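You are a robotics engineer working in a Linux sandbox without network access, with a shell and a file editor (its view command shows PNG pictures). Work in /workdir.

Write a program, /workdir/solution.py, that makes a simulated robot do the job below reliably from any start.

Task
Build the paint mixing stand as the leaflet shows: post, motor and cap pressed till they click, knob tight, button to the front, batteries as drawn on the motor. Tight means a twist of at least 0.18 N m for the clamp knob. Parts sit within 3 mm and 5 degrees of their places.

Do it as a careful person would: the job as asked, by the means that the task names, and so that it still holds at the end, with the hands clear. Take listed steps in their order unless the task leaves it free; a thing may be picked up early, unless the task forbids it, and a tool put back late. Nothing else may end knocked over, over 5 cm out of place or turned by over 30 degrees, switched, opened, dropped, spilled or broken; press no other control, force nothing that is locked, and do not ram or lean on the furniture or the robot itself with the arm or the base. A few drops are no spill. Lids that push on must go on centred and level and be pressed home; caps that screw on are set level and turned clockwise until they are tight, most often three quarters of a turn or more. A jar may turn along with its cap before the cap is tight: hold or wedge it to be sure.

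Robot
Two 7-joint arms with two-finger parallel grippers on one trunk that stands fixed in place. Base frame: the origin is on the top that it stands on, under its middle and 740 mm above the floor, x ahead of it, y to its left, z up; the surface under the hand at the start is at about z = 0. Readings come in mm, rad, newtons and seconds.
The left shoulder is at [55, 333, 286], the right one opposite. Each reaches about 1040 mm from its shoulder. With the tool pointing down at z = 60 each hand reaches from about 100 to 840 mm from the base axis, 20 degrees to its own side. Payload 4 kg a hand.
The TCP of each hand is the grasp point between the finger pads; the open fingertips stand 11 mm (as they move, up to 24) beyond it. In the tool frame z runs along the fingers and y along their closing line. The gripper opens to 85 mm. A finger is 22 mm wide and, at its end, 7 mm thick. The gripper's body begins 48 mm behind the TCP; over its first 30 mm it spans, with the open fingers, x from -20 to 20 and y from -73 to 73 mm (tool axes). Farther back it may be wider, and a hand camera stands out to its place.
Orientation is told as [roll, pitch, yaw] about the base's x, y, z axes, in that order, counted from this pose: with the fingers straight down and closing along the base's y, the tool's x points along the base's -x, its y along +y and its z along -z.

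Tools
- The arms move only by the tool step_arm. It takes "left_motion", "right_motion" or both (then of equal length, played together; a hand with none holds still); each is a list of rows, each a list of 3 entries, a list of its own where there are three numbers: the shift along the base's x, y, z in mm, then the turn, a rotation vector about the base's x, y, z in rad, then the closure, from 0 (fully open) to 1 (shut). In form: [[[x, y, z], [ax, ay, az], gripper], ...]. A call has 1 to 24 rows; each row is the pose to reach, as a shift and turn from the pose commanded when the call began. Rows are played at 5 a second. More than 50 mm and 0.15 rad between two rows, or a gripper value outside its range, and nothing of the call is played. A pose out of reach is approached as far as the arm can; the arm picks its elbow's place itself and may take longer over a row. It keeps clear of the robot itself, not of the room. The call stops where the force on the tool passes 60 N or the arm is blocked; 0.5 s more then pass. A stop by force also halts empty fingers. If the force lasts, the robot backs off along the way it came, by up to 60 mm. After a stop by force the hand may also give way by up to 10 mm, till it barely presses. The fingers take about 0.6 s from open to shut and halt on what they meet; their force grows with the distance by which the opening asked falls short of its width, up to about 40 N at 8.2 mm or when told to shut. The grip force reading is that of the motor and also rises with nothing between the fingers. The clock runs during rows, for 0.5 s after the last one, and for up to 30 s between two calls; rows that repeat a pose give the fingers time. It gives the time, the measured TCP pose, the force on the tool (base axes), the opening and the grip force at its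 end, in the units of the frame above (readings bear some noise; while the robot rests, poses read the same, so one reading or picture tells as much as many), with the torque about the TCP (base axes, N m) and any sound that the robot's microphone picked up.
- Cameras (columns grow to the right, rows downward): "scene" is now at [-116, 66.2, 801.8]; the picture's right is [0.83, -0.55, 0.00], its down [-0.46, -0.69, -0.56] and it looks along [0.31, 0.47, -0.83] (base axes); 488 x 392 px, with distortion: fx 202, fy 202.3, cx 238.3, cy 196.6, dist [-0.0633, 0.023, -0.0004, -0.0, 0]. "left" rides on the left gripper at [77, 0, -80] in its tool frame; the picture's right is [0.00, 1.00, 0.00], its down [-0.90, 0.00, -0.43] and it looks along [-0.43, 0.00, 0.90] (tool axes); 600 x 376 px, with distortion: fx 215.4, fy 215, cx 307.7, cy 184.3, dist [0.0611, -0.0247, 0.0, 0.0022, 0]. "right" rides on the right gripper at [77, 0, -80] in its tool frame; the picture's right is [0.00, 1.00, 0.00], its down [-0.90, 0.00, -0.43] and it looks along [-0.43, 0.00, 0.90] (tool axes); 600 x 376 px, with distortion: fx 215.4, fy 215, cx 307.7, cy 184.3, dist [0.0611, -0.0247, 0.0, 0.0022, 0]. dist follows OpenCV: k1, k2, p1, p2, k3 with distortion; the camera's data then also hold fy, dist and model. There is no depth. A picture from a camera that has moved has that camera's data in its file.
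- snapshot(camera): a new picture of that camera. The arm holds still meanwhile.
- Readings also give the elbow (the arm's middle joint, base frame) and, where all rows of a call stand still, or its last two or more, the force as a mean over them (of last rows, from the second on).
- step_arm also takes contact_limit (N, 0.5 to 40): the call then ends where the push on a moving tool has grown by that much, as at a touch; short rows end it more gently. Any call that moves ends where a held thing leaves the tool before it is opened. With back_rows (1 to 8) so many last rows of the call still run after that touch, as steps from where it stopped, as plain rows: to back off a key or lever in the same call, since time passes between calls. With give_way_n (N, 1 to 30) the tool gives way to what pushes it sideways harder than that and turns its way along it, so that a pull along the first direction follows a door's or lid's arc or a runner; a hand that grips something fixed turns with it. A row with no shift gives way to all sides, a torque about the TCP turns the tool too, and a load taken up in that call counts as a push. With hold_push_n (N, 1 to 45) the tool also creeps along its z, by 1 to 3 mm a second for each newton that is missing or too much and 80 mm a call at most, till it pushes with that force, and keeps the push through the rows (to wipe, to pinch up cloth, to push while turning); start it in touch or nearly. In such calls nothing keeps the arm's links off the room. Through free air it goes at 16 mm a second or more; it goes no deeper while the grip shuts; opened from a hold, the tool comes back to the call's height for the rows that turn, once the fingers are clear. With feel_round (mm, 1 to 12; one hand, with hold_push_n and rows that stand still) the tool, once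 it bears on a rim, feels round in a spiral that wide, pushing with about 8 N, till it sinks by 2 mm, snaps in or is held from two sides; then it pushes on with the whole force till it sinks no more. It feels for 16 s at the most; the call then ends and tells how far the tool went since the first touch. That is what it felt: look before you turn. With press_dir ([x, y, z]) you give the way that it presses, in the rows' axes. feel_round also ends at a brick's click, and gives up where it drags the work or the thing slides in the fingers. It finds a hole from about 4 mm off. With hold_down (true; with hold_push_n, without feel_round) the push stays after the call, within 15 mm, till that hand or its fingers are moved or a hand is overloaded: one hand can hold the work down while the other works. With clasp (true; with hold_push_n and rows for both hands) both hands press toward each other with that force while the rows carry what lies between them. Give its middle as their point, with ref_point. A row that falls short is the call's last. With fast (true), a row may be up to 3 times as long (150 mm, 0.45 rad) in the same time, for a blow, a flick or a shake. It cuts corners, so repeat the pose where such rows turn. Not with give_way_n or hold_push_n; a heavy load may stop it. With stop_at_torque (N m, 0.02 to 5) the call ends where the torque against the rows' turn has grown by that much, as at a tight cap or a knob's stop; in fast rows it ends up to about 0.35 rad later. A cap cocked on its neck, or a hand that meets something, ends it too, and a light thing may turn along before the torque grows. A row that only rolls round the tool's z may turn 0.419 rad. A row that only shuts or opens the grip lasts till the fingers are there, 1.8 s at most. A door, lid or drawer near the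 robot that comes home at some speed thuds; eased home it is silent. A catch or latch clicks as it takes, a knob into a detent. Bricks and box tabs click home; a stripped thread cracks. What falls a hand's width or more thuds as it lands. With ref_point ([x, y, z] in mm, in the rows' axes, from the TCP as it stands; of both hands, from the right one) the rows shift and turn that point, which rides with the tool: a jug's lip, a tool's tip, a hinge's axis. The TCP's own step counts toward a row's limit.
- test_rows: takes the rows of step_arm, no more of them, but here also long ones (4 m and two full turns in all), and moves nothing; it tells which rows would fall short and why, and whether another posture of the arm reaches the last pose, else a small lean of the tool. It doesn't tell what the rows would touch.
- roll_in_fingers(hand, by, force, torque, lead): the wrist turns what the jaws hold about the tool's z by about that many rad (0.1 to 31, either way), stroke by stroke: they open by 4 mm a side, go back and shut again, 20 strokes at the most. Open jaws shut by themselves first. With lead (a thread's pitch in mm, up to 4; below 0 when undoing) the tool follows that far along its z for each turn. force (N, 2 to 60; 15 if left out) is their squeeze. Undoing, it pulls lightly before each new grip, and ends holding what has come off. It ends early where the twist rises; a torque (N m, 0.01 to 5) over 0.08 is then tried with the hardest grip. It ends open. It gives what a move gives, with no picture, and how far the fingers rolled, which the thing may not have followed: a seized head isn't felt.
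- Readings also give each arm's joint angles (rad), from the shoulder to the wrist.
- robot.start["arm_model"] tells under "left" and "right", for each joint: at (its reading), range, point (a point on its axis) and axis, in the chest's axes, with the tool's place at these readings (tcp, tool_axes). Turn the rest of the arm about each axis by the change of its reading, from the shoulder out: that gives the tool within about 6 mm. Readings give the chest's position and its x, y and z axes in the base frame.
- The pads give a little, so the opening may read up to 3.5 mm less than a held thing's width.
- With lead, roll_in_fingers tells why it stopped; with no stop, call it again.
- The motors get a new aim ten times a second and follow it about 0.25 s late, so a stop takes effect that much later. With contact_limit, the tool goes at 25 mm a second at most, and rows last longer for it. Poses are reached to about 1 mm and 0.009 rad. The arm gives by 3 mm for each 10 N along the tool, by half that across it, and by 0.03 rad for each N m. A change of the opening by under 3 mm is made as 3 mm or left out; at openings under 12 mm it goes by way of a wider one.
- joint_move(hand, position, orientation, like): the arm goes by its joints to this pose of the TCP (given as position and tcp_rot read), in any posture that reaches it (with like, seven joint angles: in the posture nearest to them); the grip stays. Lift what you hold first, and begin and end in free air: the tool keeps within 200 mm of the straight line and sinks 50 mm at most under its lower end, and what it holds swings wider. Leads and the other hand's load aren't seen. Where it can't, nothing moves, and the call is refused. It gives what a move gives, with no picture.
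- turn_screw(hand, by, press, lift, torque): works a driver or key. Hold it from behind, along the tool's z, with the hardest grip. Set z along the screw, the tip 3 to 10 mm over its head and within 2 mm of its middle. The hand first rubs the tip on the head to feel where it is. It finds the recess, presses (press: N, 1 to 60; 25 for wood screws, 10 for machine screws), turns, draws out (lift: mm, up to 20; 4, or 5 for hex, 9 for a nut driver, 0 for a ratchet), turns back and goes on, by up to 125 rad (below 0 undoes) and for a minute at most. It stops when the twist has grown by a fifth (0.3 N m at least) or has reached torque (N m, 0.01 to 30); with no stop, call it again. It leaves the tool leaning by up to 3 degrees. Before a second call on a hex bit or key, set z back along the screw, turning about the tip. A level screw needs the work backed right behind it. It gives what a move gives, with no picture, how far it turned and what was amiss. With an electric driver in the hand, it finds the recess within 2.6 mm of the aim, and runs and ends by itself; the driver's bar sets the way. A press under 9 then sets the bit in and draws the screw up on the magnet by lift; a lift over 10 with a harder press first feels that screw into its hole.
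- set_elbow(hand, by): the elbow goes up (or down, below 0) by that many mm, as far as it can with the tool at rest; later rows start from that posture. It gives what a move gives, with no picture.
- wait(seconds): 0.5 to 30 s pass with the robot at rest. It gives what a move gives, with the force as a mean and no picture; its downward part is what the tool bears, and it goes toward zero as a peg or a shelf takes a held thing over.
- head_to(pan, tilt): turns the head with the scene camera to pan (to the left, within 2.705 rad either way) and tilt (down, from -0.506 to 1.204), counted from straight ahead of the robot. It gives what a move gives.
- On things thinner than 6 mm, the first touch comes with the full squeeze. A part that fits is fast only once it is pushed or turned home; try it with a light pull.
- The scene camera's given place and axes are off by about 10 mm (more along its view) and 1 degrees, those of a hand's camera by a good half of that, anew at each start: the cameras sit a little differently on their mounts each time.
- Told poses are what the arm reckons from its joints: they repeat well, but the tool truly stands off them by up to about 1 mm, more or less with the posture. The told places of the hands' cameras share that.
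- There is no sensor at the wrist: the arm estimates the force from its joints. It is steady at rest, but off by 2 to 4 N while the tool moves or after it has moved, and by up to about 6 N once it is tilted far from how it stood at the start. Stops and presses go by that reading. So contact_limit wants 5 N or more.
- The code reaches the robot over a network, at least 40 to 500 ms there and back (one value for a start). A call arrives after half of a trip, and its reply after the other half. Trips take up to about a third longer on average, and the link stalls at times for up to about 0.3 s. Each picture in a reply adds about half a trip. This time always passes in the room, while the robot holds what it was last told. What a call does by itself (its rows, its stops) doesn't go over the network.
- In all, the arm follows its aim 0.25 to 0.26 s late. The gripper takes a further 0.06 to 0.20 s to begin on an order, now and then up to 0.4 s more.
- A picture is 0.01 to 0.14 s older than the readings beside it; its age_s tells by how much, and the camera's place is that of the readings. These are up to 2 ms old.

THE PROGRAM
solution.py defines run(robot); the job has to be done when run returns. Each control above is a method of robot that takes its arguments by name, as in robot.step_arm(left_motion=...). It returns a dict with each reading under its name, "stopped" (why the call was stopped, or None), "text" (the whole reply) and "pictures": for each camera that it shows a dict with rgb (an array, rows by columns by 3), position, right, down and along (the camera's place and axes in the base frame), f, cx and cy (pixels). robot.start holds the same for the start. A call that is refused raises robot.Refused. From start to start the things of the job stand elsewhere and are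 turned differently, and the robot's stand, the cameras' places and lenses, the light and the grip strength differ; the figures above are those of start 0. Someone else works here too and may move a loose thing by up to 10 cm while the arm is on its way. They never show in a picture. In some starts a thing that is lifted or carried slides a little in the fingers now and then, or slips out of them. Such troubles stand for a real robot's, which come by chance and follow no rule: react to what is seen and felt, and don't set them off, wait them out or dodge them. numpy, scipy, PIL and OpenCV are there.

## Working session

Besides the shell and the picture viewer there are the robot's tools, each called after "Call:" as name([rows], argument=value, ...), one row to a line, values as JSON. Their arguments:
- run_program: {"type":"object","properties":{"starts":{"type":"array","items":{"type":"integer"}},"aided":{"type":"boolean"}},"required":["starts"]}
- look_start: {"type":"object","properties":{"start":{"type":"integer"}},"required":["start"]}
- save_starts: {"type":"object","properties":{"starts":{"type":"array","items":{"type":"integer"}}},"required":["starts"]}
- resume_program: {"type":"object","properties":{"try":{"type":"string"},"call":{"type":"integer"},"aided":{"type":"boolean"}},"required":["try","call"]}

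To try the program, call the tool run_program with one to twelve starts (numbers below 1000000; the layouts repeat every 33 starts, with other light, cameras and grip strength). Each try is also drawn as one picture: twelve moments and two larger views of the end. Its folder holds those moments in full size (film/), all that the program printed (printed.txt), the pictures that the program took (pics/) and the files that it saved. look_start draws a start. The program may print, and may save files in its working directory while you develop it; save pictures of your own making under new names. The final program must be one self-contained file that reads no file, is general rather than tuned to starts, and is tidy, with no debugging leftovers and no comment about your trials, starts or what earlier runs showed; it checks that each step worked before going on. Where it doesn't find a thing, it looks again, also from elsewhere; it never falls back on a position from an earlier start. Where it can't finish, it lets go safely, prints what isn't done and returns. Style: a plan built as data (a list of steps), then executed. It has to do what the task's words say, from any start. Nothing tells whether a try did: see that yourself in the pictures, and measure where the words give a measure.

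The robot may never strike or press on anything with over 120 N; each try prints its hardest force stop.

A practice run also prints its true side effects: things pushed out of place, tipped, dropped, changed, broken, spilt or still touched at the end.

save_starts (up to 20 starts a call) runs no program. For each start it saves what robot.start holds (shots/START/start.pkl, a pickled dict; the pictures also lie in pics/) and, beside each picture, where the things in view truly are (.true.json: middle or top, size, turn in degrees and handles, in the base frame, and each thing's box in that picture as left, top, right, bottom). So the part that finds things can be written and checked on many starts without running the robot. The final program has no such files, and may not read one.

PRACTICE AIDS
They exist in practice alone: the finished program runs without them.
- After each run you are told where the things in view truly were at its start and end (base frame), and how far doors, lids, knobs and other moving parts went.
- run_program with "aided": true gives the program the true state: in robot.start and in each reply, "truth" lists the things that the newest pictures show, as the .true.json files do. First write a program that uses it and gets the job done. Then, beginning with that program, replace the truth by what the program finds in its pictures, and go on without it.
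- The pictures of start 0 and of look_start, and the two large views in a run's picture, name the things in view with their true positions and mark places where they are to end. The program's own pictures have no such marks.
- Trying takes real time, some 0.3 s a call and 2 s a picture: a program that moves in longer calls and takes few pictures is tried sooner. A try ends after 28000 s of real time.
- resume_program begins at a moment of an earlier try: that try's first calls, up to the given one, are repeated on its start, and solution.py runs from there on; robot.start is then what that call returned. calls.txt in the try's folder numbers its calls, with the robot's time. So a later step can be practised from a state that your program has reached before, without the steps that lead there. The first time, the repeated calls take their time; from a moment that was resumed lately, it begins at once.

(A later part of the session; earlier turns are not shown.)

```bash
cd /workdir && cat src/i_see.py src/n_fitting.py
```

```text
# ----------------------------------------------------------------------------
# Seeing: measuring things whose place is roughly known
# ----------------------------------------------------------------------------

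POSTURE_SIGMA = (0.35, 0.35, 0.35, 0.05, 0.05, 0.05)


def on_table(mm, degrees):
    return mm, mm, 0.4, 0.1, 0.1, degrees


def place_of(thing, sigma):
    """A thing's pose as an unknown, with sigma along and about the base's axes."""
    return Unknown(thing.pose, sigma, inverse(thing.pose) @ shift(*thing.middle))


def screens(view, thing, others):
    """The triangles of those other things that may stand in front of a thing."""
    eye, found = view.camera[:3, 3], [np.zeros((0, 3, 3))]
    sight = thing.middle - eye
    for other in others:
        share = np.clip((other.middle - eye) @ sight / (sight @ sight), 0, 1)
        apart = np.linalg.norm(eye + share * sight - other.middle)
        if other is not thing and apart < other.kind.radius + share * thing.kind.radius:
            found.append(apply(other.pose, other.kind.shape.triangles))
    return np.concatenate(found)


def best_guise(thing, views, things, start, reaches, carrier=np.eye(4)):
    """The pose, seen from the carrier, at which a thing fits best; the share of its edges shown there; their number."""
    fits = []
    for shape in thing.kind.guises:
        place = copy.copy(start)
        sightings = [Sighting(view, shape, (place,), screens(view, thing, things), carrier=carrier) for view in views]
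        support = adjust(sightings, reaches)
        fits.append((place.pose, support, sum(sighting.count for sighting in sightings)))
    return max(fits, key=lambda fit: fit[1])


def measure(thing, views, things, sigma, reaches):
    """The best fit of a thing that rests on the table."""
    T, support, count = best_guise(thing, views, things, place_of(thing, sigma), reaches)
    return flattened(T, thing.pose), support, count


def second_opinion(thing, views, things, support):
    """A thing's pose and support, or those of a clearly better fit beside it: like edges side by side mislead."""
    others = [other for other in things if other is not thing]
    level_axes = thing.pose[:3, :3].T[np.argsort(np.abs(thing.pose[2, :3]))[:2]] * (1, 1, 0)
    starts = [Thing(thing.kind, shift(*step * axis) @ thing.pose) for axis in level_axes for step in (-15, -8, 8, 15)]
    T, rival, _ = max((measure(start, views, others, on_table(3, 3), (7, 5, 3, 2, 2)) for start in starts),
                      key=lambda fit: fit[1])
    return (T, rival) if rival > support + 0.1 else (thing.pose, support)


def measure_held(thing, grasp, view, things, sigma, reaches):
    """The best fit of a thing in the fingers: its pose in the tool frame, and the share of its edges shown."""
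    return best_guise(thing, [view], things, Unknown(grasp, sigma, inverse(grasp)), reaches, view.tool)[:2]


def measure_stand(base, views, things, sigma, reaches):
    """The poses of the base and of all that is fitted on it, and the share of their edges that the views show."""
    places = {base: (place_of(base, sigma),)}

    def places_of(thing):
        if thing not in places:
            joint = thing.joint
            places[thing] = places_of(joint.parent) + (Unknown(joint.seat, joint.play, shift(*joint.pivot)),)
        return places[thing]

    sightings = []
    for view in views:
        shake = Unknown(np.eye(4), POSTURE_SIGMA)
        sightings += [Sighting(view, thing.kind.shape, places_of(thing), screens(view, thing, things), (shake,))
                      for thing in things if thing.fitted]
    support = adjust(sightings, reaches)
    footing = flattened(places[base][0].pose, base.pose)
    return {thing: chained(chain[1:], footing) for thing, chain in places.items()}, support


def flattened(T, before):
    """Of a measured pose only the shift along the table and the turn about the vertical, from the pose before."""
    yaw = math.degrees(rotation_between(before, T)[2])
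    return pose((*T[:2, 3], before[2, 3]), turn(Z, yaw)[:3, :3] @ before[:3, :3])


def height_over_seat(thing, views, things, heights=(0,)):
    """How far over its seat the views show a thing, tried from the heights given; infinite if it is not in line."""
    seat, pivot = thing.pose, thing.joint.pivot
    starts = [Unknown(raised(seat, height), (1.5, 1.5, 2.5, 2, 2, 2), shift(*pivot)) for height in heights]
    T, support, _ = max((best_guise(thing, views, things, start, (8, 5, 3, 2)) for start in starts), key=lambda fit: fit[1])
    off = apply(T, pivot) - apply(seat, pivot)
    return off[2] if support > 0.36 and math.hypot(*off[:2]) < 3 and gap(T, seat)[1] < 6.5 else math.inf
# ----------------------------------------------------------------------------
# Fitting a held part
# ----------------------------------------------------------------------------

PECKS = [(0, 0), (0, 0)] + sorted(((0.6 * i, 0.55 * j) for i in range(-5, 6) for j in range(-2, 3)
                                   if 0 < math.hypot(i / 5, j / 2.4) <= 1), key=lambda aside: math.hypot(aside[0], 2 * aside[1]))
PUSHES = (8, 15, 25, 35, 45)
KNOB_TWIST, KNOB_PITCH, WOUND_BACK = 0.33, 1.0, 1.0


class Fitting:
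    """The load of a hand on its way into the seat of a step."""

    def __init__(self, job, hand, step):
        self.job, self.hand, self.load, self.step = job, hand, hand.load, step
        self.spin = inverse(job.seat_of(step)) @ hand.load.carry.goal

    @property
    def goal(self):
        return self.job.seat_of(self.step) @ self.spin

    @property
    def proud(self):
        """How far the part stands over its seat."""
        return (self.hand.tool @ self.load.grasp)[2, 3] - self.goal[2, 3]

    @property
    def clicked(self):
        return self.job.link.clicks > 0

    def tool_at(self, height, aside=(0, 0)):
        """The tool's pose with the part at a height, and aside: across and along the fingers' closing line."""
        tool = raised(self.goal, height) @ inverse(self.load.grasp)
        closing = unit(tool[:3, 1] * (1, 1, 0))
        return shift(*aside[0] * np.cross(closing, Z) + aside[1] * closing) @ tool

    def hold_on(self):
        if not self.hand.holding:
            raise Setback(f'the {self.step.name} has slipped out')

    def check_grasp(self):
        """Makes sure that the part, as it now lies in the fingers, can still be fitted."""
        askew = gap(self.load.grasp, inverse(self.load.carry.grip.tool))[1]
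        tools = np.array([self.tool_at(height) for height in (0, self.step.entry, self.step.entry + 35)])
        if askew > self.step.askew or not self.job.reach(self.hand).allows(tools, self.hand.opening, room=-1.5):
            raise Setback(f'the {self.step.name} has shifted in the fingers')

    def aim(self):
        """Measures the seat from both sides of the part and from just over it."""
        job, hand, views = self.job, self.hand, []
        over = self.tool_at(self.step.entry + 35)
        expect_free(hand.go(over, 0.5))
        for side in (1, -1):
            for aside in (over @ shift(y=side * distance) for distance in (40, 22)):
                if job.reach(hand).allows(line(over, aside), hand.opening, (self.step.kind, self.load.grasp), 8):
                    expect_free(hand.go(aside, 0.5))
                    views.append(job.weigh_up(hand))
                    break
        job.confirm_stand(views or [job.weigh_up(hand)])
        self.check_grasp()
        over, near = (self.tool_at(self.step.entry + height) for height in (35, 7))
        expect_free(hand.follow([line(hand.aim, over), line(over, near)], 0.5))
        job.confirm_stand(views + [job.weigh_up(hand)])
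        self.check_grasp()

    def approach(self):
        self.check_grasp()
        self.job.bring_over(self.hand, self.goal)
        self.aim()
        self.job.link.clicks = 0

    def enter(self):
        """Lowers the part till its seat guides it; where it meets a rim, it feels round or pecks for the way in."""
        hand, step = self.hand, self.step
        rim = step.entry
        for k, aside in enumerate(PECKS):
            expect_free(hand.go(self.tool_at(rim + 3, aside), 0.2))
            if k in (1, 10):
                self.aim()
                expect_free(hand.go(self.tool_at(rim + 3, aside), 0.2))
            for height, pace in ((min(rim, step.guided) - 1, 0.05), (-1.5, 0.07)):
                if hand.go(self.tool_at(height, aside), pace, contact_limit=6):
                    break
            self.hold_on()
            if self.proud > step.guided:
                hand.press(12, 5, feel_round=3) if step.feel else hand.press(7, 5)
                self.hold_on()
            if self.proud <= step.guided or self.clicked:
                return
            rim = min(self.proud, step.entry + 2)
            if step.feel and k > 3:
                break
        raise Setback(f'the {step.name} does not find its way in')

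    def press(self):
        """Pushes the part down to its seat, no harder than it takes."""
        for force in (force for force in PUSHES if force <= self.step.push):
            if self.proud > 1.2:
                self.hand.press(force, 8)
                self.hold_on()
        if self.proud > 2.8:
            self.job.weigh_up(self.hand)
        if self.proud > 2.8:
            raise Setback(f'the {self.step.name} stays {self.proud:.1f} mm over its seat')

    def click(self):
        """Pushes the part harder and harder till it is heard to snap in."""
        for force in PUSHES[1:]:
            if not self.clicked and self.proud > -4:
                self.hand.press(force, 10)
                self.hold_on()
        if not self.clicked:
            raise Setback(f'the {self.step.name} does not click')

    def wind_back(self):
        """Turns the open hand about the part's axis till the wrist has room for long clockwise strokes."""
        hand, middle = self.hand, raised(self.goal, max(self.proud, 0))
        now = math.degrees(rotation_between(self.tool_at(0), hand.tool)[2])
        back = math.degrees(max(WOUND_BACK + hand.chain.roll_sense * hand.joints[6], 0))
        arc = [middle @ turn(Z, now + angle) @ self.load.carry.grip.tool for angle in np.linspace(0, back, 40)]
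        expect_free(hand.follow([line(hand.aim, arc[0]), np.array(arc)], 0.8))

    def tighten(self):
        """Screws the part down till its twist is reached."""
        hand = self.hand
        hand.press(5, 8)
        self.hold_on()
        hand.load = None
        hand.open_to(self.load.carry.place.opening)
        for _ in range(12):
            self.wind_back()
            stopped = hand.command('roll_in_fingers', by=8, force=20, torque=KNOB_TWIST, lead=KNOB_PITCH)['stopped'] or ''
            hand.asked = hand.opening
            if 'nothing' in stopped or np.linalg.norm(hand.tool[:2, 3] - self.goal[:2, 3]) > 4:
                self.job.lose(self.job.base, f'the hand has come off the {self.step.name}')
            if 'torque asked' in stopped:
                return
        raise Setback(f'the {self.step.name} does not get tight')

    def back_out(self):
        """Lifts a part that could not be fitted clear of its seat, or leaves it if it is no longer held."""
        hand, job = self.hand, self.job
        if hand.load and hand.holding:
            hand.go(raised(hand.aim, max(self.step.entry + 25 - self.proud, 0)), 0.2)
        elif gap(hand.tool, self.tool_at(0))[0] < self.step.entry + 45:
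            job.lose_hold(hand, self.load)
            job.release(hand, self.load.carry.place)
```

```bash
cd /workdir && cat src/c_parts.py && cat dev/r17.py dev/r16.py dev/r12.py && cat dev/sum.sh dev/off.py
```

```text
# ----------------------------------------------------------------------------
# The kit: each part in its own frame, z up from its foot, the front towards -y
# ----------------------------------------------------------------------------

@dataclass(eq=False)
class Grip:
    """Where the tool stands, in a part's frame, to hold it across a width."""
    tool: np.ndarray
    width: float
    fits: bool
    cost: float


def grips(width, point, depth, yaws, pitches, fits_up_to=180, cost=0.0):
    """Grips that reach depth past a point, from above or pitched about the closing line.

    Those pitched by fits_up_to degrees at most are good for fitting the part, the others only for moving it."""
    return [Grip(shift(*point) @ turn(Z, yaw) @ turn(Y, pitch) @ pose(axes=TOOL_DOWN)
                 @ shift(z=depth - 8 * abs(math.sin(math.radians(2 * pitch))) - fingertip(width)),
                 width, abs(pitch) <= fits_up_to, cost)
            for yaw in yaws for pitch in pitches]


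def end_grips(width, floor, pitches, past=math.inf, fits=True, cost=0.0, T=np.eye(4)):
    """Grips on a round end: the fingers come down to z = floor and reach so far past the axis at most."""
    found = []
    for pitch in pitches:
        cos, sin = math.cos(math.radians(pitch)), abs(math.sin(math.radians(pitch)))
        short = max(min(11 * cos, 4.5 * cos / max(sin, 0.01)), 22 * cos - past)
        tip = shift(np.sign(pitch) * (short - 11 * cos), 0, floor + 11 * sin)
        found.append(Grip(T @ tip @ turn(Y, pitch) @ pose(axes=TOOL_DOWN) @ shift(z=-fingertip(width)), width, fits, cost))
    return found


def both_ways(*pitches):
    return sorted({sign * pitch for pitch in pitches for sign in (1, -1)})


@dataclass(eq=False)
class Kind:
    """A kind of part. Its twin is a turn that keeps its outline but changes the colour in its telltale.

    The twin of a hollow part has its dark mouth at the other end.
    It is laid out in one of its rests; after a fall it may also lie in one of its odd rests.
    Its guises are the shapes in which it may show at one pose: a knurled part is handled as a round one."""
    name: str
    shape: Shape
    solids: list
    rests: list = field(default_factory=lambda: [np.eye(4)])
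    symmetry: int = 1
    grips: list = field(default_factory=list)
    squeeze: float = 20.0
    level: bool = False
    twin: np.ndarray = None
    telltale: Solid = None
    mouth: np.ndarray = None
    guises: list = None
    odd_rests: list = field(default_factory=list)

    def __post_init__(self):
        self.guises = self.guises or [self.shape]
        self.spins = np.array([turn(Z, 360 * k / self.symmetry) for k in range(self.symmetry)])
        self.skin = np.concatenate([solid.skin(7) for solid in self.solids])
        self.cloud = Cloud(self.skin, np.zeros(len(self.skin)))
        self.middle = (self.skin.min(0) + self.skin.max(0)) / 2
        self.radius = float(np.linalg.norm(self.skin - self.middle, axis=1).max())
        self.rests = [self.on_table(rest) for rest in self.rests + self.odd_rests]
        self.grips = [grip for grip in self.grips if self.room_in(grip) > 0.5]

    def on_table(self, R):
        """The part turned by R, its middle over the origin and its lowest point at z = 0."""
        x, y, _ = apply(R, self.middle)
        return shift(-x, -y, -apply(R, self.shape.triangles)[..., 2].min()) @ R

    def room_in(self, grip):
        """How far the part stays from all of the gripper but its pads."""
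        _, links, body = gripper(round(grip.width))
        return distance_to(links + body, apply(inverse(grip.tool), self.skin)).min()


ROUND = 24
UPRIGHT, END_OVER_END = np.eye(4), shift(z=50) @ turn(X, 180)


def base_kind():
    shape = Shape().loft(slab(183, 109.6, 1, 17.9, 2.8), 'slate')
    shape.loft([rectangle(32.5, 32.5, 18, -60), rectangle(32.5, 32.5, 47.8, -60), rectangle(20.6, 20.6, 47.8, -60),
                rectangle(20.6, 20.6, 18.1, -60)], 'slate', bottom=False, top=False, plain=(3,))
    shape.loft([circle(61.9, 18, 40), circle(61.9, 25.8, 40), circle(53.5, 25.8, 40), circle(53.5, 18.1, 40)],
               'slate', bottom=False, top=False)
    kind = Kind('base', shape, [Solid(185, 112, 0, 18), Solid(33, 33, 18, 48, x=-60), rod(61, 18, 26, x=40)])
    kind.rests = [UPRIGHT]
    return kind


def post_kind():
    sizes = [(17, 0), (19.95, 1.2), (19.95, 99.9), (32.1, 105.7), (32.1, 109.8), (14.25, 109.8), (14.25, 121), (11, 123.2)]
    shape = Shape().loft([rectangle(side, side, z) for side, z in sizes], 'steel', plain=(0,))
    shape.loft([circle(5.7, 123.2, sides=12), circle(5.7, 136, sides=12)], 'steel', bottom=False)
    solids = [Solid(20, 20, 0, 106), Solid(32.2, 32.2, 103, 110), Solid(14.4, 14.4, 110, 123), rod(6, 123, 136)]
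    return Kind('post', shape, solids, [UPRIGHT, turn(X, 86.7)], 4,
                grips(14.4, (0, 0, 116), 4.5, [0], [0]) + grips(14.4, (0, 0, 116), 4.5, [0], both_ways(12, 24), cost=0.4)
                + grips(20, (0, 0, 70), 12, [0], both_ways(45, 57, 70), cost=0.5)
                + grips(20, (0, 0, 78), 8.5, [0], both_ways(80, 90, 105, 120), cost=0.5))


def beaker_kind():
    shape = Shape().loft([circle(49.6, 0), circle(58.2, 78.2), circle(56, 78.2), circle(51, 35)],
                         'green', top=False, plain=(2, 3))
    shape.add_face(circle(51, 35), 'paint')
    return Kind('beaker', shape, [rod(55, 0, 40), rod(58.7, 40, 78)], [UPRIGHT], ROUND,
                grips(57.2, (0, 0, 64), 12, [0], both_ways(0, 15, 30, 45)), squeeze=2.6, level=True)


def arm_kind():
    shape = Shape().loft([rectangle(140.2, 41.2, 0), rectangle(140.2, 41.2, 14.1)], 'slate')
    shape.outline(rectangle(15.1, 15.1, 14.1, -50.5), Z).outline(rectangle(15.1, 15.1, 0, -50.5), -Z)
    shape.loft([circle(27, 14.1, 49.5), circle(27, 20.3, 49.5)], 'slate', bottom=False)
    shape.outline(circle(17.5, 20.3, 49.5), Z).outline(circle(17.5, 0, 49.5), -Z)
    holds = [grip for x in (0, -18, 18, -36, 36, -54, 54) for grip in grips(
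        41.7, (x, 0, 7), 4.3, [0, 180], both_ways(0, 15, 30, 45), 180 if -20 < x < 20 else -1, abs(x) / 40)]
    holds += [grip for x in (0, -30, 30) for grip in grips(41.7, (x, 0, 7), -2, [0, 180], both_ways(135), fits_up_to=0)]
    return Kind('arm', shape, [Solid(140, 41.5, 0, 14.3), rod(27, 14.3, 20.5, x=49.5)], [UPRIGHT], 1, holds,
                odd_rests=[turn(Y, -3.3) @ turn(X, 180), turn(Y, 90), turn(Y, -90)])


def knob_kind():
    def shape(lobes):
        foot = Shape().loft([circle(25.5, 0), circle(25.5, 5.7)], 'black', top=False, plain=(1,))
        sizes = ((30.4, 5.7), (30.4, 16), (28.9, 17.3), (25.4, 17.9))
        return foot.loft([hexalobe(diameter, lobes, z) for diameter, z in sizes], 'black')

    holds = end_grips(30.2, 6.5, [0]) + end_grips(30.2, 3, both_ways(15, 30, 45), 13, fits=False)
    holds += end_grips(30.2, 3, both_ways(0, 22, 45), 13, fits=False, T=shift(z=19) @ turn(X, 180))
    holds += grips(30.2, (0, 0, 11), 9, [0], both_ways(90), fits_up_to=0)
    return Kind('knob', shape(0), [rod(31, 0, 19)], [UPRIGHT], ROUND, holds, odd_rests=[turn(X, 180), turn(X, 90)],
                guises=[Shape().join(shape(0.72), turn(Z, yaw)) for yaw in range(0, 60, 12)])


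def whisk_kind():
    shape = Shape().loft([circle(22.9, 117.9), circle(22.9, 130.3), circle(21, 131.3)], 'white')
    shape.loft([circle(5, 131.3, sides=12), circle(5, 141.5, sides=12)], 'steel', bottom=False, plain=(0,))
    shape.loft([circle(diameter, z, sides=12) for diameter, z in ((9.1, 42), (9.1, 48.5), (5, 48.5), (5, 117.9))],
               'white', top=False, plain=(2, 3))
    return Kind('whisk', shape, [rod(14, 0, 118), rod(23, 118, 131), rod(6, 131, 142)], [turn(X, 88)], ROUND,
                end_grips(23, 120.5, [0]) + end_grips(23, 119.7, both_ways(12, 24))
                + end_grips(23, 119.5, both_ways(45, 57), 9.7, cost=0.5)
                + grips(23, (0, 0, 124), 9.5, [0], both_ways(90), fits_up_to=0)
                + grips(23, (0, 0, 122), 11, [0], both_ways(115), fits_up_to=0))


def motor_kind():
    shape = Shape().loft([circle(36.1, 0), circle(36.4, 33.3), squircle(40.8, 27.2, 63.9, 8)], 'white',
                         top=False, plain=(1, 2)).outline(circle(27.7, 0), -Z)
    shape.loft([rectangle(41.7, 25.7, 63.9), rectangle(41.7, 25.7, 93.1)], 'slate')
    shape.loft([rectangle(36.2, 20.2, 93.1), rectangle(36.2, 20.2, 102.1)], 'slate', bottom=False)
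    front = turn(X, 90)
    shape.add_face(apply(front, rectangle(36.6, 25.4, 13.5, y=79.4)), 'print')
    shape.join(Shape().loft([circle(11.5, z, y=47.5, sides=12) for z in (15, 19)], 'orange', bottom=False, plain=(0,)), front)
    solids = [rod(36, 0, 40), Solid(40, 33, 40, 64, corner=12), Solid(42, 26, 64, 94), Solid(37.4, 22, 94, 102)]
    holds = (grips(42, (0, 0, 80), 10, [90, -90], both_ways(0, 15, 30), fits_up_to=0)
             + grips(42, (0, 0, 77), 11, [90, -90], both_ways(45, 57, 70), fits_up_to=0)
             + grips(42, (0, 0, 77), 7, [90, -90], both_ways(85, 100, 115, 130), fits_up_to=0)
             + grips(26, (0, 0, 80), 10, [0, 180], both_ways(45, 60, 90, 120), fits_up_to=0, cost=0.3)
             + grips(36.2, (0, 0, 17), 12, [0, 90, 180, -90], both_ways(70, 95, 120, 145), fits_up_to=0, cost=0.3))
    return Kind('motor', shape, solids, [UPRIGHT, turn(X, 99.2), turn(X, 93) @ turn(Z, 180)], 1, holds,
                twin=turn(Z, 180), telltale=Solid(30, 2, 69, 90, y=13),
                odd_rests=[turn(X, 87.5) @ turn(Z, side) for side in (90, -90)])


def battery_kind():
    shape = Shape().loft([circle(13.5, z, sides=16) for z in (0, 34.1, 47.8)], ['teal', 'red'], False, False)
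    shape.add_face(circle(13.5, 0, sides=16)[::-1], 'steel')
    shape.add_face(circle(13.5, 47.8, sides=16), 'steel')
    holds = grips(13.7, (0, 0, 25), 5.3, [0], both_ways(90), fits_up_to=0)
    for T in (UPRIGHT, END_OVER_END):
        holds += end_grips(13.7, 40, both_ways(0, 15), T=T) + end_grips(13.7, 39.5, both_ways(28), cost=0.4, T=T)
        holds += end_grips(13.7, 30, both_ways(15, 30), fits=False, T=T)
        holds += end_grips(13.7, 22, both_ways(45, 60), 5.3, fits=False, T=T)
    return Kind('battery', shape, [rod(13.8, 0, 50)], [UPRIGHT, turn(X, 90)], ROUND, holds,
                twin=END_OVER_END, telltale=rod(15, 36, 45), odd_rests=[turn(X, 180)])


def cap_kind():
    sizes = ((36.8, 20.6, 21), (36.8, 20.6, 0), (42.1, 25.7, 0), (42.1, 25.7, 24))
    shape = Shape().loft([rectangle(*size) for size in sizes], 'slate')
    holds = []
    for width, yaw, cost in ((26, 0, 0.0), (42, 90, 0.2)):
        holds += grips(width, (0, 0, 15), 7, [yaw], both_ways(0, 15, 30), fits_up_to=0, cost=cost)
        holds += grips(width, (0, 0, 12), 9, [yaw], both_ways(45, 135), fits_up_to=0, cost=cost)
        holds += grips(width, (0, 0, 12), 6, [yaw], both_ways(90) + [180], fits_up_to=0, cost=cost)
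    return Kind('cap', shape, [Solid(42, 26, 0, 24.5)], [UPRIGHT], 2, holds,
                twin=shift(z=24) @ turn(X, 180), mouth=np.concatenate([rectangle(24 * k, 14 * k, 0) for k in (0.3, 0.6, 1)]),
                odd_rests=[turn(X, 180), turn(X, 90), turn(Y, 90)])


def holder_kind():
    shape = Shape().loft([rectangle(140, 60, 0), rectangle(140, 60, 23.2)], 'wood')
    shape.loft([circle(28.2, 23.2, 47.1), circle(28.2, 147.5, 47.1)], 'white', bottom=False)
    return Kind('holder', shape, [Solid(140, 60, 0, 23.6), rod(28, 23.6, 148, x=47)])


def leaflet_kind():
    board = shift(y=-96.3) @ turn(X, 60)
    shape = Shape().outline(apply(board, rectangle(421.5, 305.6, 0, y=152.8)), board[:3, 2])
    shape.add_face(apply(board, rectangle(421.5, 20, 0, y=10)), 'white')
    shape.add_face(apply(board, rectangle(421.5, 285.6, 0, y=162.8)), 'print')
    return Kind('leaflet', shape, [Solid(421, 306, -5, 0, y=153, T=board), Solid(421, 193, 0, 5),
                                   Solid(300, 150, -70, 0, y=125, T=board)])


BASE, POST, BEAKER, ARM, KNOB = base_kind(), post_kind(), beaker_kind(), arm_kind(), knob_kind()
WHISK, MOTOR, BATTERY, CAP, HOLDER = whisk_kind(), motor_kind(), battery_kind(), cap_kind(), holder_kind()
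LEAFLET = leaflet_kind()

IN_HOLDER = {WHISK: [shift(47.1, 0, 30)], BATTERY: [shift(x, 0, 6) @ END_OVER_END for x in (-5, -47)]}
exec(open('dev/off.py').read())
C=[('019_start1',23,(231,-58),57,0),('019_start1',41,(143,-43),15,2),('019_start1',93,(282,-74),156,2),('019_start13',23,(208.5,-67),113,1),('019_start13',86,(238,-77),144,1),('019_start22',80,(79,-92),133,2),('019_start28',23,(167,-64),85,0),('019_start28',41,(191,-31),86,0),('022_start37',144,(256.5,-66),-80,2),('022_start42',None,(250,-119),-51,2),('022_start34',None,(233,-58),41,0),('022_start43',None,None,None,None)]
import re
ims=[]
for run,n,xy,yaw,r in C[:-1]:
    if n is None: n=int(re.search(r'FOUND \[(\d+)\.\.\] cap',open(f'runs/{run}/log.txt').read())[1])
    V=load(run,range(n+4,n+(7 if run>'02' else 6)));t=Thing(CAP,shift(*xy)@turn(Z,yaw)@CAP.rests[r])
    t.pose=measure(t,V,[],on_table(3,5),(5,3,2,2))[0];out=[]
    c=t.middle;ax=t.pose[:3,0];ay=np.cross(Z,ax);h=c[2];w=12 if r==2 else 12.8
    for sgn in (1,-1):
        N=sgn*ay;vals=[]
        for v in V:
            k=N@unit(v.camera[:3,3]-c)
            if k>0.25:
                tn=tones(v)[...,0];f=lambda a,z:np.median(v.sample(tn,v.project(c+N*w+np.array(a)[:,None]*ax+z*Z)[0]))
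                mid=np.linspace(-12,12,7);top=np.median(v.sample(tn,v.project(c+h*Z+rectangle(14,10,0))[0]))
                vals.append(f"k{k:.1f} up{f(mid,5)-top:.2f} lo{f(mid,-5)-top:.2f} rim{f([-19.7,19.7],3)-top:.2f}")
        if vals: out.append(' ; '.join(vals))
    print(run[4:],n,['up','down','SIDE'][r],*out,sep='  ||  ')
exec(open('dev/off.py').read())
import re
for run in sorted(x.split('/')[1] for x in glob.glob('runs/022_start*')):
    F=[re.match(r'PRINT FOUND \[(\d+)\.\.\] cap (.*) TRUE (.*)',l) for l in open(f'runs/{run}/log.txt')];F=[m for m in F if m]
    if len(F)<2: continue
    n=int(F[0][1]);V=load(run,range(n,n+7));t=[x for x in V[4].things if x.kind is CAP][0]
    print(run,F[0][2],'|',F[1][2],'|',F[1][3])
    for views in (V[:4],V[4:]):
        out=[]
        for k in range(4):
            T=t.pose@shift(z=12)@turn(X,90*k)@shift(z=-12);c=Thing(CAP,T)
            rest=max(CAP.rests,key=lambda r:abs(r[2,:3]@T[2,:3]));c.pose=shift(z=apply(rest,CAP.middle)[2]-c.middle[2])@T
            c.pose,s,cnt=measure(c,views,[],on_table(3,3),(5,3,2,2));out.append(f'l{lean(c.pose):.0f} s{s:.2f}/{cnt:.0f} g{gloom(c,views):.2f}')
        print('   ',*out,sep=' | ')
exec(open('dev/off.py').read())
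# twin lead of upright caps in survey views of many runs
for d in sorted(glob.glob('runs/020_start*')+glob.glob('runs/018_start*')+glob.glob('runs/017_start*')):
    run=d.split('/')[1]
    S=shots(run);idx=[i for i,s in enumerate(S) if 'sweep' in s['tag']][:14]
    last=next(s for s in S if 'take' in s['tag'])
    V=load(run,idx)
    for v in V: v.mount(last['mounts'][v.side],1.5);sort_paints(v,last['tables'][v.side])
    caps=[Thing(CAP,T) for k,T,f in last['things'] if k=='cap']
    for t in caps: print(run,'lean %.0f lead %.2f'%(lean(t.pose),twin_lead(t,best_views(V,t.middle,7),[])),end=' | ')
#!/bin/bash
# sum.sh NNN : short summary of a run
for d in $(ls -d /workdir/runs/$1_start* | sort -V); do echo "== $(basename $d) $(grep -h '^#' $d/log.txt | tail -1 | cut -d' ' -f1,2) $(tail -1 $d/log.txt | cut -c1-40)"; grep -h "^PRINT\|REFUSED\|LOGERR" $d/log.txt | cut -c7-130 | uniq -c | sed 's/^ *//' | head -${2:-12}; grep -A30 Traceback $d/printed.txt | tail -4; done
import os;os.environ['OMP_NUM_THREADS']=os.environ['OPENBLAS_NUM_THREADS']='1'
import sys,pickle,glob,json,time
sys.path[:0]=['dev']
from mont import mont
for f in sorted(glob.glob('/workdir/src/[a-y]_*.py')):
    exec(compile(open(f).read(),f,'exec'))
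exec(open('dev/truth.py').read())
np.set_printoptions(suppress=True,linewidth=200,precision=2)
KINDS={k.name:k for k in [*NAMES.values(),LEAFLET]}
_st=pickle.load(open('shots/1/start.pkl','rb'))
CH={h:Chain(_st['arm_model'][h],pose(_st['chest position'])) for h in('left','right')}
RGB=True
def shots(run):
    d=sorted(glob.glob(f'runs/{run}'))[0]
    if os.path.exists(d+'/shots.pkl'): return pickle.load(open(d+'/shots.pkl','rb'))
    f=open(d+'/shots.bin','rb');out=[]
    while True:
        try: out.append(pickle.load(f))
        except EOFError: return out
def load(run,idx=None):
    V=[]
    for i,d in enumerate(shots(run)):
        if idx is not None and i not in idx: continue
        if d['rgb'].ndim<3: d['rgb']=cv2.imdecode(d['rgb'],1)
        h=d['hand'];sp=np.concatenate([CH[k].spheres(np.array(d['joints'][k]),k!=h) for k in CH])
        v=View(d,h,d['tools'][h],d['widths'][h],sp);v.tag=f"{i}:{d['tag']}";v.n=i;v.truth=d.get('truth');v.d=d;v.rgb=d['rgb'].astype(np.float32) if RGB else None;V.append(v)
        v.things=[Thing(KINDS[k],T,f) for k,T,f in d['things']]
        if 'tables' in d:
            v.mount(d['mounts'][h],1.5)
            if h in d['tables']: sort_paints(v,d['tables'][h])
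    return V
def truth_things(V):
    ts=list({(t['name'],tuple(t['centre'])):t for v in V for t in v.truth}.values())
    return [Thing(NAMES[t['name']],true_pose(t)) for t in ts if t['name'] in NAMES]
def draw(view,items,k=4,pad=15,box=None,gain=1.4,lines=True,size=None,screens=None,mask=False):
    pts=[];
    for shape,T in items:
        m=mark_edges(view,view.camera,shape,T,2,screens,spacing=2.5)
        if m is not None:
            uv=view.project(apply(T,m.points))[0];pts.append((uv,match(m,uv,0.8)[1]))
    if not pts and box is None: return np.zeros((10,10,3),np.uint8)
    if box is None:
        a=np.concatenate([p[0] for p in pts]);box=[*np.maximum(a.min(0)-pad,0).astype(int),*(a.max(0)+pad).astype(int)]
    im=view.rgb[:,:,::-1].copy()
    if mask: im[view.blocked,2]+=50
    im=im[box[1]:box[3],box[0]:box[2]]
    if size: k=min(size/im.shape[0],size/im.shape[1])
    im=np.clip(255*(im/255.)**(1/gain),0,255).astype(np.uint8)
    im=cv2.resize(im,None,fx=k,fy=k,interpolation=cv2.INTER_CUBIC)
    if lines:
      for uv,t in pts:
        for p,q in zip((uv-box[:2]+0.5)*k-0.5,t): cv2.circle(im,(int(p[0]*16),int(p[1]*16)),14 if k>1.5 else 6,(0,255,255) if q>0.4 else (0,0,255),-1,cv2.LINE_AA,4)
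    im=np.ascontiguousarray(im[::-1,::-1]);cv2.putText(im,getattr(view,'tag',''),(2,12),0,0.4,(255,255,255),1)
    return im
def vec(T): return np.r_[T[:3,3],np.degrees(Rotation.from_matrix(T[:3,:3]).as_rotvec())]
def fitdims(build,dims,free,T,views,sigma,reaches=(5,3,2,2),vs=0.25,per_view=None,screens=None):
    dims=dict(dims);nf=len(free);nv=len(views)
    x=np.zeros(nf+6+3*nv);sc=np.r_[[5]*nf,sigma[:3],np.radians(sigma[3:]),[vs]*(3*nv)];d0=dict(dims)
    def dd(x): return {**d0,**{k:d0[k]+x[i] for i,k in enumerate(free)}}
    def TT(x,j): return shift(*x[nf+6+3*j:nf+9+3*j])@(per_view[j] if per_view else np.eye(4))@T@nudge(x[nf:nf+6])
    for reach in reaches:
        sh=build(**dd(x));M=[mark_edges(v,v.camera,sh,TT(x,j),reach,screens) for j,v in enumerate(views)]
        dE=[(build(**dd(x+np.eye(len(x))[i]*1e-3)).ends-sh.ends)/1e-3 for i in range(nf)];xl=x.copy()
        for spread in np.geomspace(0.7*reach,0.3*reach,5):
            H=np.diag(1/sc**2);g=-x/sc**2;sup=cnt=0
            for j,(v,m) in enumerate(zip(views,M)):
                if m is None: continue
                def f(x):
                    E=sh.ends[m.edge]+sum((x[i]-xl[i])*dE[i][m.edge] for i in range(nf))
                    return v.pixels(apply(inverse(v.camera)@TT(x,j),E[:,0]+m.along[:,None]*(E[:,1]-E[:,0])))
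                uv=f(x);off,tr=match(m,uv,spread);J=np.zeros((len(uv),len(x)))
                for i in list(range(nf+6))+[nf+6+3*j+k for k in range(3)]:
                    d=np.zeros(len(x));d[i]=1e-4;J[:,i]=np.einsum('ij,ij->i',f(x+d)-uv,m.normal)/1e-4
                w=m.weight*tr/0.25;H+=J.T@(J*w[:,None]);g+=J.T@(w*off);sup+=m.weight@match(m,uv,0.8)[1];cnt+=m.weight.sum()
            x=x+np.linalg.solve(H,g)
    s=np.sqrt(np.diag(np.linalg.inv(H)))
    print(' '.join(f'{k}={dd(x)[k]:.2f}({s[i]:.2f})' for i,k in enumerate(free)),'support %.2f'%(sup/cnt))
    P=T@nudge(x[nf:nf+6]);print('  pose',P[:3,3],'yaw %.2f lean %.2f'%(heading(P),lean(P)))
    return dd(x),P,[TT(x,j) for j in range(nv)]
```

```bash
cd /workdir && cat src/k_eyes.py dev/aided.py dev/x_drop.py dev/ed.py; python dev/r16.py
```

```text
# ----------------------------------------------------------------------------
# The hands' cameras
# ----------------------------------------------------------------------------

MOUNT_SIGMA = (6, 6, 6, 0.7, 0.7, 0.7)


class Eyes:
    def __init__(self, link, hands):
        self.link, self.hands = link, hands
        self.mounts = {hand.side: np.eye(4) for hand in hands}
        self.margin, self.tables = 8.0, {}

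    def snap(self, hand):
        picture = self.link.call('snapshot', camera=hand.side)['pictures'][hand.side]
        spheres = np.concatenate([each.chain.spheres(each.joints, each is not hand) for each in self.hands])
        return self.develop(View(picture, hand.side, hand.tool, hand.opening, spheres))

    def develop(self, view):
        view.mount(self.mounts[view.side], self.margin)
        if view.side in self.tables:
            sort_paints(view, self.tables[view.side])
        return view

    def learn_table(self, views):
        """Learns the colour in which each camera shows the table."""
        for side in {view.side for view in views}:
            self.tables[side] = table_tone([view for view in views if view.side == side])
        for view in views:
            self.develop(view)

    def calibrate(self, views, things):
        """Finds how the cameras sit on their mounts, together with the places of the things."""
        errors = {side: Unknown(np.eye(4), MOUNT_SIGMA) for side in self.mounts}
        places = {thing: place_of(thing, on_table(5, 4)) for thing in things}
        sightings = []
        for view in views:
            shake = Unknown(np.eye(4), POSTURE_SIGMA)
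            sightings += [Sighting(view, thing.kind.shape, (place,), screens(view, thing, things), (errors[view.side], shake))
                          for thing, place in places.items() if view.project(thing.middle)[1]]
        adjust(sightings, (12, 8, 5, 3, 2, 2))
        for thing, place in places.items():
            thing.pose = flattened(place.pose, thing.pose)
        self.mounts, self.margin = {side: self.mounts[side] @ errors[side].pose for side in errors}, 1.5
        for view in views:
            self.develop(view)
import pickle, os, traceback, sys, time, zlib, base64
np.set_printoptions(suppress=True,linewidth=200,precision=1)
LOG=open('log.txt','w')
_print=print
def log(*a): _print(*a,file=LOG,flush=True)
def print(*a): _print(*a); log('PRINT',*a)
_call=Link.call
def call(self,control,**a):
    self.n=getattr(self,'n',0)+1
    try: r=_call(self,control,**a)
    except Setback as e: log('REFUSED',e); raise
    side=a.get('hand') or a.get('camera') or ('left' if 'left_motion' in a else 'right')
    opt={k:v for k,v in a.items() if 'motion' not in k and k not in('hand','camera','press_dir','position','orientation','like')}
    rows=a.get(side+'_motion')
    extra=[t[:(24 if 'force on the tool changed' in t else 260)] for t in r['text'].split('\n') if t and not t.startswith(('time','left_','right_','chest','head','truth')) and 'joints allow' not in t]
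    if control!='snapshot':
        l=self.readings
        log(f"#{self.n} t{l['time']:.0f} {control[:5]} {side[0]} {len(rows) if rows else ''} {opt or ''}",np.array(l[side+'_position']),np.round(np.degrees(l[side+'_tcp_rot']),1),'F',np.array(l[side+'_ft_force']),'w',l[side+'_width'],l[side+'_finger_force'],*extra)
    return r
Link.call=call
SHOTS=open('shots.bin','wb');NSHOT=[0]
_snap=Eyes.snap
def snap(s,hand):
    v=_snap(s,hand);r=s.link.readings;d=dict(r['pictures'][hand.side]);d['hand']=hand.side
    d['tag']=f"{s.link.n} {sys._getframe(1).f_code.co_name}"; d['tools']={h.side:h.tool for h in s.hands}; d['widths']={h.side:h.opening for h in s.hands}; d['joints']={h.side:h.joints for h in s.hands}
    d['truth']=v.truth=r.get('truth'); d['load']=hand.load and (hand.load.thing.kind.name,hand.load.grasp,hand.load.expected);d['mounts']=dict(s.mounts);d['tables']=dict(s.tables)
    d['things']=[(t.kind.name,t.pose.copy(),t.fitted) for t in JOB.world.things];v.n=NSHOT[0];NSHOT[0]+=1
    d['rgb']=cv2.imencode('.png',d['rgb'])[1]
    pickle.dump(d,SHOTS);SHOTS.flush(); return v
Eyes.snap=snap
def true_of(view,thing):
    c=[t for t in view.truth or [] if NAMES.get(t['name']) is thing.kind]
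    if not c: return ''
    t=min(c,key=lambda t:np.linalg.norm(t['centre']-thing.middle));return f"TRUE {t['centre']} {t['yaw']} {t['tilt']} {t['foot_top_z'][0]}"
REC=[]
def recorded(f,pick):
    def g(*a,**k):
        r=f(*a,**k);REC.append(pick(r));return r
    return g
measure=recorded(measure,lambda r:f'{r[1]:.2f}/{r[2]:.0f}');measure_held=recorded(measure_held,lambda r:f'{r[1]:.2f}');measure_stand=recorded(measure_stand,lambda r:f'{r[1]:.2f}')
def wrap(cls,name,after):
    f=getattr(cls,name)
    def g(s,*a,**k):
        r=None;n=len(REC)
        try:
            r=f(s,*a,**k);return r
        finally:
            try: after(s,r,[x for x in REC[n:] if x],*a,**k)
            except Exception as e: log('LOGERR',name,repr(e))
    setattr(cls,name,g)
def desc(t): return f"{t.kind.name} {t.middle} y{heading(t.pose):.1f} l{lean(t.pose):.1f}"
wrap(Bench,'confirm',lambda s,r,rec,t,v:log(f'  [{v.n}] SEE',desc(t),*rec[:2],*(['2nd',max(rec[2:])] if rec[2:] else []),true_of(v,t)))
def _held(s,v,rec,h):
    L=h.load;d=L.grasp@L.carry.grip.tool
    log(f'  [{NSHOT[0]-1}] HELD',desc(L.thing),*rec[:5],*(['2nd',max(rec[5:])] if rec[5:] else []),'slid',d[:3,3],np.degrees(Rotation.from_matrix(d[:3,:3]).as_rotvec()),true_of(v,L.thing) if v else '')
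wrap(Bench,'weigh_up',_held)
def _world(s,*a,**k): log('WORLD',*[desc(t)+' |' for t in s.world.things],'cpu',int(time.process_time()))
wrap(Bench,'survey',lambda s,*a:(_world(s),log('MOUNTS',*[np.r_[T[:3,3],np.degrees(Rotation.from_matrix(T[:3,:3]).as_rotvec())] for T in s.eyes.mounts.values()])));wrap(Bench,'search',_world)
for nm in('enter','hold_on'):
    wrap(Fitting,nm,lambda s,r,rec,nm=nm:log(f'  {nm} {s.step.name} proud {s.proud:.1f} off',(s.hand.tool@s.load.grasp)[:2,3]-s.goal[:2,3]))
_bare=bareness
def bareness(t,views,things):
    b=_bare(t,views,things)
    if b>0.2: log(f'  [{views[-1].n}] BARE {t.kind.name} {b:.2f}')
    return b
_bg=best_guise
def best_guise(thing,views,*a,**k):
    r=_bg(thing,views,*a,**k)
    if sys._getframe(2).f_code.co_name=='height_over_seat':
        pv=thing.joint.pivot;log(f'  [{views[-1].n}] SITS {thing.kind.name} {r[1]:.2f}/{r[2]:.0f}',apply(r[0],pv)-apply(thing.pose,pv),np.degrees(rotation_between(thing.pose,r[0])),true_of(views[-1],thing))
    return r
def _stand(s,r,rec,views):
    out=[]
    for t in s.world.things:
        c=[x for v in views for x in v.truth or [] if NAMES.get(x['name']) is t.kind]
        if t.fitted and t.kind in (BASE,POST,ARM,MOTOR):
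            if c: out+=[t.kind.name,np.r_[t.middle[:2]-c[-1]['centre'][:2],(heading(t.pose)-c[-1]['yaw']+45)%90-45],f"l{lean(t.pose):.1f}/{c[-1]['tilt']}"]
            else: out+=[t.kind.name,t.middle[:2],f'y{heading(t.pose):.1f} l{lean(t.pose):.1f}']
    log(f'  [{views[-1].n}] STAND',len(views),*rec,*out)
wrap(Bench,'confirm_stand',_stand)
_plan=plan_carries
def plan_carries(hands,world,thing,target,later=None,shunned=()):
    t0=time.process_time();c=_plan(hands,world,thing,target,later,shunned)
    log('PLAN',thing.kind.name,'early' if later else '',*[f"{x.hand.side[0]}{180-lean(x.pick.tool):.0f}/{180-lean(x.place.tool):.0f}:{x.merit:.1f}" for x in c],'%.0fs'%(time.process_time()-t0));return c
wrap(Job,'read_label',lambda s,r,rec,st:log('LABEL',{k:int(v[2,2]) for k,v in s.ways_up.items()}))
KINDS={k.name:k for k in [*NAMES.values(),LEAFLET]}
_perform=Job.perform
def perform(job,step):
    if step.name in job.built: return True
    if PLAN.index(step)>=LAST if False else [s.name for s in PLAN].index(step.name)>=LAST: return False
    st=dict(n=job.link.n,things=[(t.kind.name,t.pose,t.fitted) for t in job.world.things],built={k:job.world.things.index(t) for k,t in job.built.items()},clutter=(job.world.clutter.heights,job.world.clutter.bare),asked=[h.asked for h in job.hands],model=job.link.readings['arm_model'],mounts=job.eyes.mounts,tables=job.eyes.tables,ways=job.ways_up)
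    pickle.dump(st,open(f"ck_{step.name.replace(' ','_')}.pkl",'wb')); log('CHECKPOINT',step.name,job.link.n,'cpu',int(time.process_time()))
    return _perform(job,step)
Job.perform=perform
_init=Job.__init__
def init(job,robot):
    global JOB
    JOB=job
    if RESUME:
        st=pickle.loads(zlib.decompress(base64.b64decode(RESUME))); robot.start['arm_model']=st['model']
    _init(job,robot)
    if RESUME:
        job.link.n=st['n']; job.world=World([Thing(KINDS[k],T,f) for k,T,f in st['things']],Clutter(*st['clutter']))
        job.built={k:job.world.things[i] for k,i in st['built'].items()}
        for sp in PLAN:
            if sp.name in job.built:
                w=st['ways'].get(sp.name,UPRIGHT);job.built[sp.name].joint=Joint(job.built[sp.parent],sp.seat@w,apply(inverse(w),sp.pivot),sp.play)
        if 'knob' in job.built: job.built['arm'].joint.play=CLAMPED_PLAY
        for h,a in zip(job.hands,st['asked']): h.asked=a
        job.eyes.mounts,job.eyes.tables,job.eyes.margin,job.ways_up=st['mounts'],st['tables'],1.5,st['ways'];job.survey=lambda:None
Job.__init__=init
_run=run
def run(robot):
    try: _run(robot)
    except Exception: traceback.print_exc(file=sys.stdout)
    log('END cpu',int(time.process_time()),'rss',__import__('resource').getrusage(0).ru_maxrss//1024)
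import random
_play=Hand.play
def play(s,poses,**o):
    L=s.load
    if L and not o and DROPS.get(L.thing.kind.name,0)>0 and len(poses)>=5 and s.holding and poses[0] is not poses[1]:
        DROPS[L.thing.kind.name]-=1;k=min(RNG.randint(*DROP_ROWS),len(poses));asked=s.asked
        rows=[[(T[:3,3]-s.aim[:3,3]).tolist(),rotation_between(s.aim,T).tolist(),1-(asked if i<k-2 else L.carry.grip.width+8)/85] for i,T in enumerate(poses[:k])]
        s.link.call('step_arm',**{f'{s.side}_motion':rows});s.aim=s.tool;s.stay();log('PRINT INJECTED',L.thing.kind.name,s.tool[:3,3])
        return 'dropped'
    return _play(s,poses,**o)
Hand.play=play
_init2=Job.__init__
def init2(job,robot):
    global RNG
    RNG=random.Random(int(robot.start['left_position'][0]*10+robot.start['left_position'][1]*10)+SEED);_init2(job,robot)
Job.__init__=init2
_review=Bench.review
def review(s,views,sought,*a):
    _review(s,views,sought,*a)
    c={(tuple(t['centre']),t['yaw'],t['tilt']) for v in views for t in v.truth or [] if NAMES.get(t['name']) is sought.kind}
    log(f'PRINT FOUND [{views[0].n}..]',*[desc(t) for t in s.world.things if t.kind is sought.kind and not t.fitted],'TRUE',*c)
Bench.review=review
def sub(path, old, new, count=1):
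    path=__import__('glob').glob('/workdir/src/'+path+'_*.py')[0] if len(path)==1 else path
    s=open(path).read()
    assert s.count(old)>=1, (path, old[:70])
    assert count!=1 or s.count(old)==1, (path, 'many', old[:70])
    open(path,'w').write(s.replace(old,new))
def between(path, start, end, new):
    path=__import__('glob').glob('/workdir/src/'+path+'_*.py')[0] if len(path)==1 else path
    s=open(path).read()
    assert s.count(start)==1,(path,start,s.count(start))
    i=s.index(start);j=s.index(end,i+1) if end else len(s)
    open(path,'w').write(s[:i]+new+s[j:])
022_start34 [233.5 -58.4  12.2] y40.7 l0.0 | [233.2 -58.2  12.2] y41.1 l0.0 | ((233.0, -58.0, 12.0), 41.0, 0)
    | l0 s0.81/108 g0.00 | l90 s0.68/116 g-0.59 | l180 s0.56/86 g-0.49 | l90 s0.69/122 g-0.39
    | l0 s0.76/168 g0.00 | l90 s0.64/162 g-0.61 | l180 s0.51/226 g-0.49 | l90 s0.58/143 g-0.44
022_start35 [ 157.6 -197.1   11.8] y85.2 l180.0 | [ 156.9 -199.1   11.8] y82.4 l180.0 | ((156.0, -199.0, 12.0), -97.0, 180)
    | l180 s0.63/61 g0.51 | l90 s0.59/102 g-0.30 | l0 s0.63/98 g0.00 | l90 s0.59/111 g-0.93
    | l180 s0.59/205 g0.69 | l90 s0.58/125 g-0.44 | l0 s0.67/138 g0.00 | l90 s0.59/157 g0.00
022_start37 [255.4 -66.4  12.8] y-80.1 l90.0 | [256.4 -65.7  12.2] y99.7 l0.0 | ((257.0, -66.0, 13.0), -80.0, 90)
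    | l90 s0.82/106 g-0.30 | l180 s0.57/65 g-0.52 | l90 s0.82/106 g-0.35 | l0 s0.79/91 g0.00
    | l90 s0.69/131 g-0.36 | l180 s0.44/219 g-0.45 | l90 s0.70/117 g-0.25 | l0 s0.61/141 g0.00
022_start42 [ 249.6 -119.1   12.8] y129.1 l90.0 | [ 250.1 -118.6   12.8] y128.8 l90.0 | ((250.0, -119.0, 13.0), -51.0, 90)
    | l90 s0.76/70 g-0.33 | l0 s0.69/78 g0.00 | l90 s0.80/85 g-0.36 | l180 s0.53/59 g-0.48
    | l90 s0.71/135 g-0.50 | l0 s0.58/135 g0.00 | l90 s0.74/155 g0.00 | l180 s0.38/227 g-0.45
```

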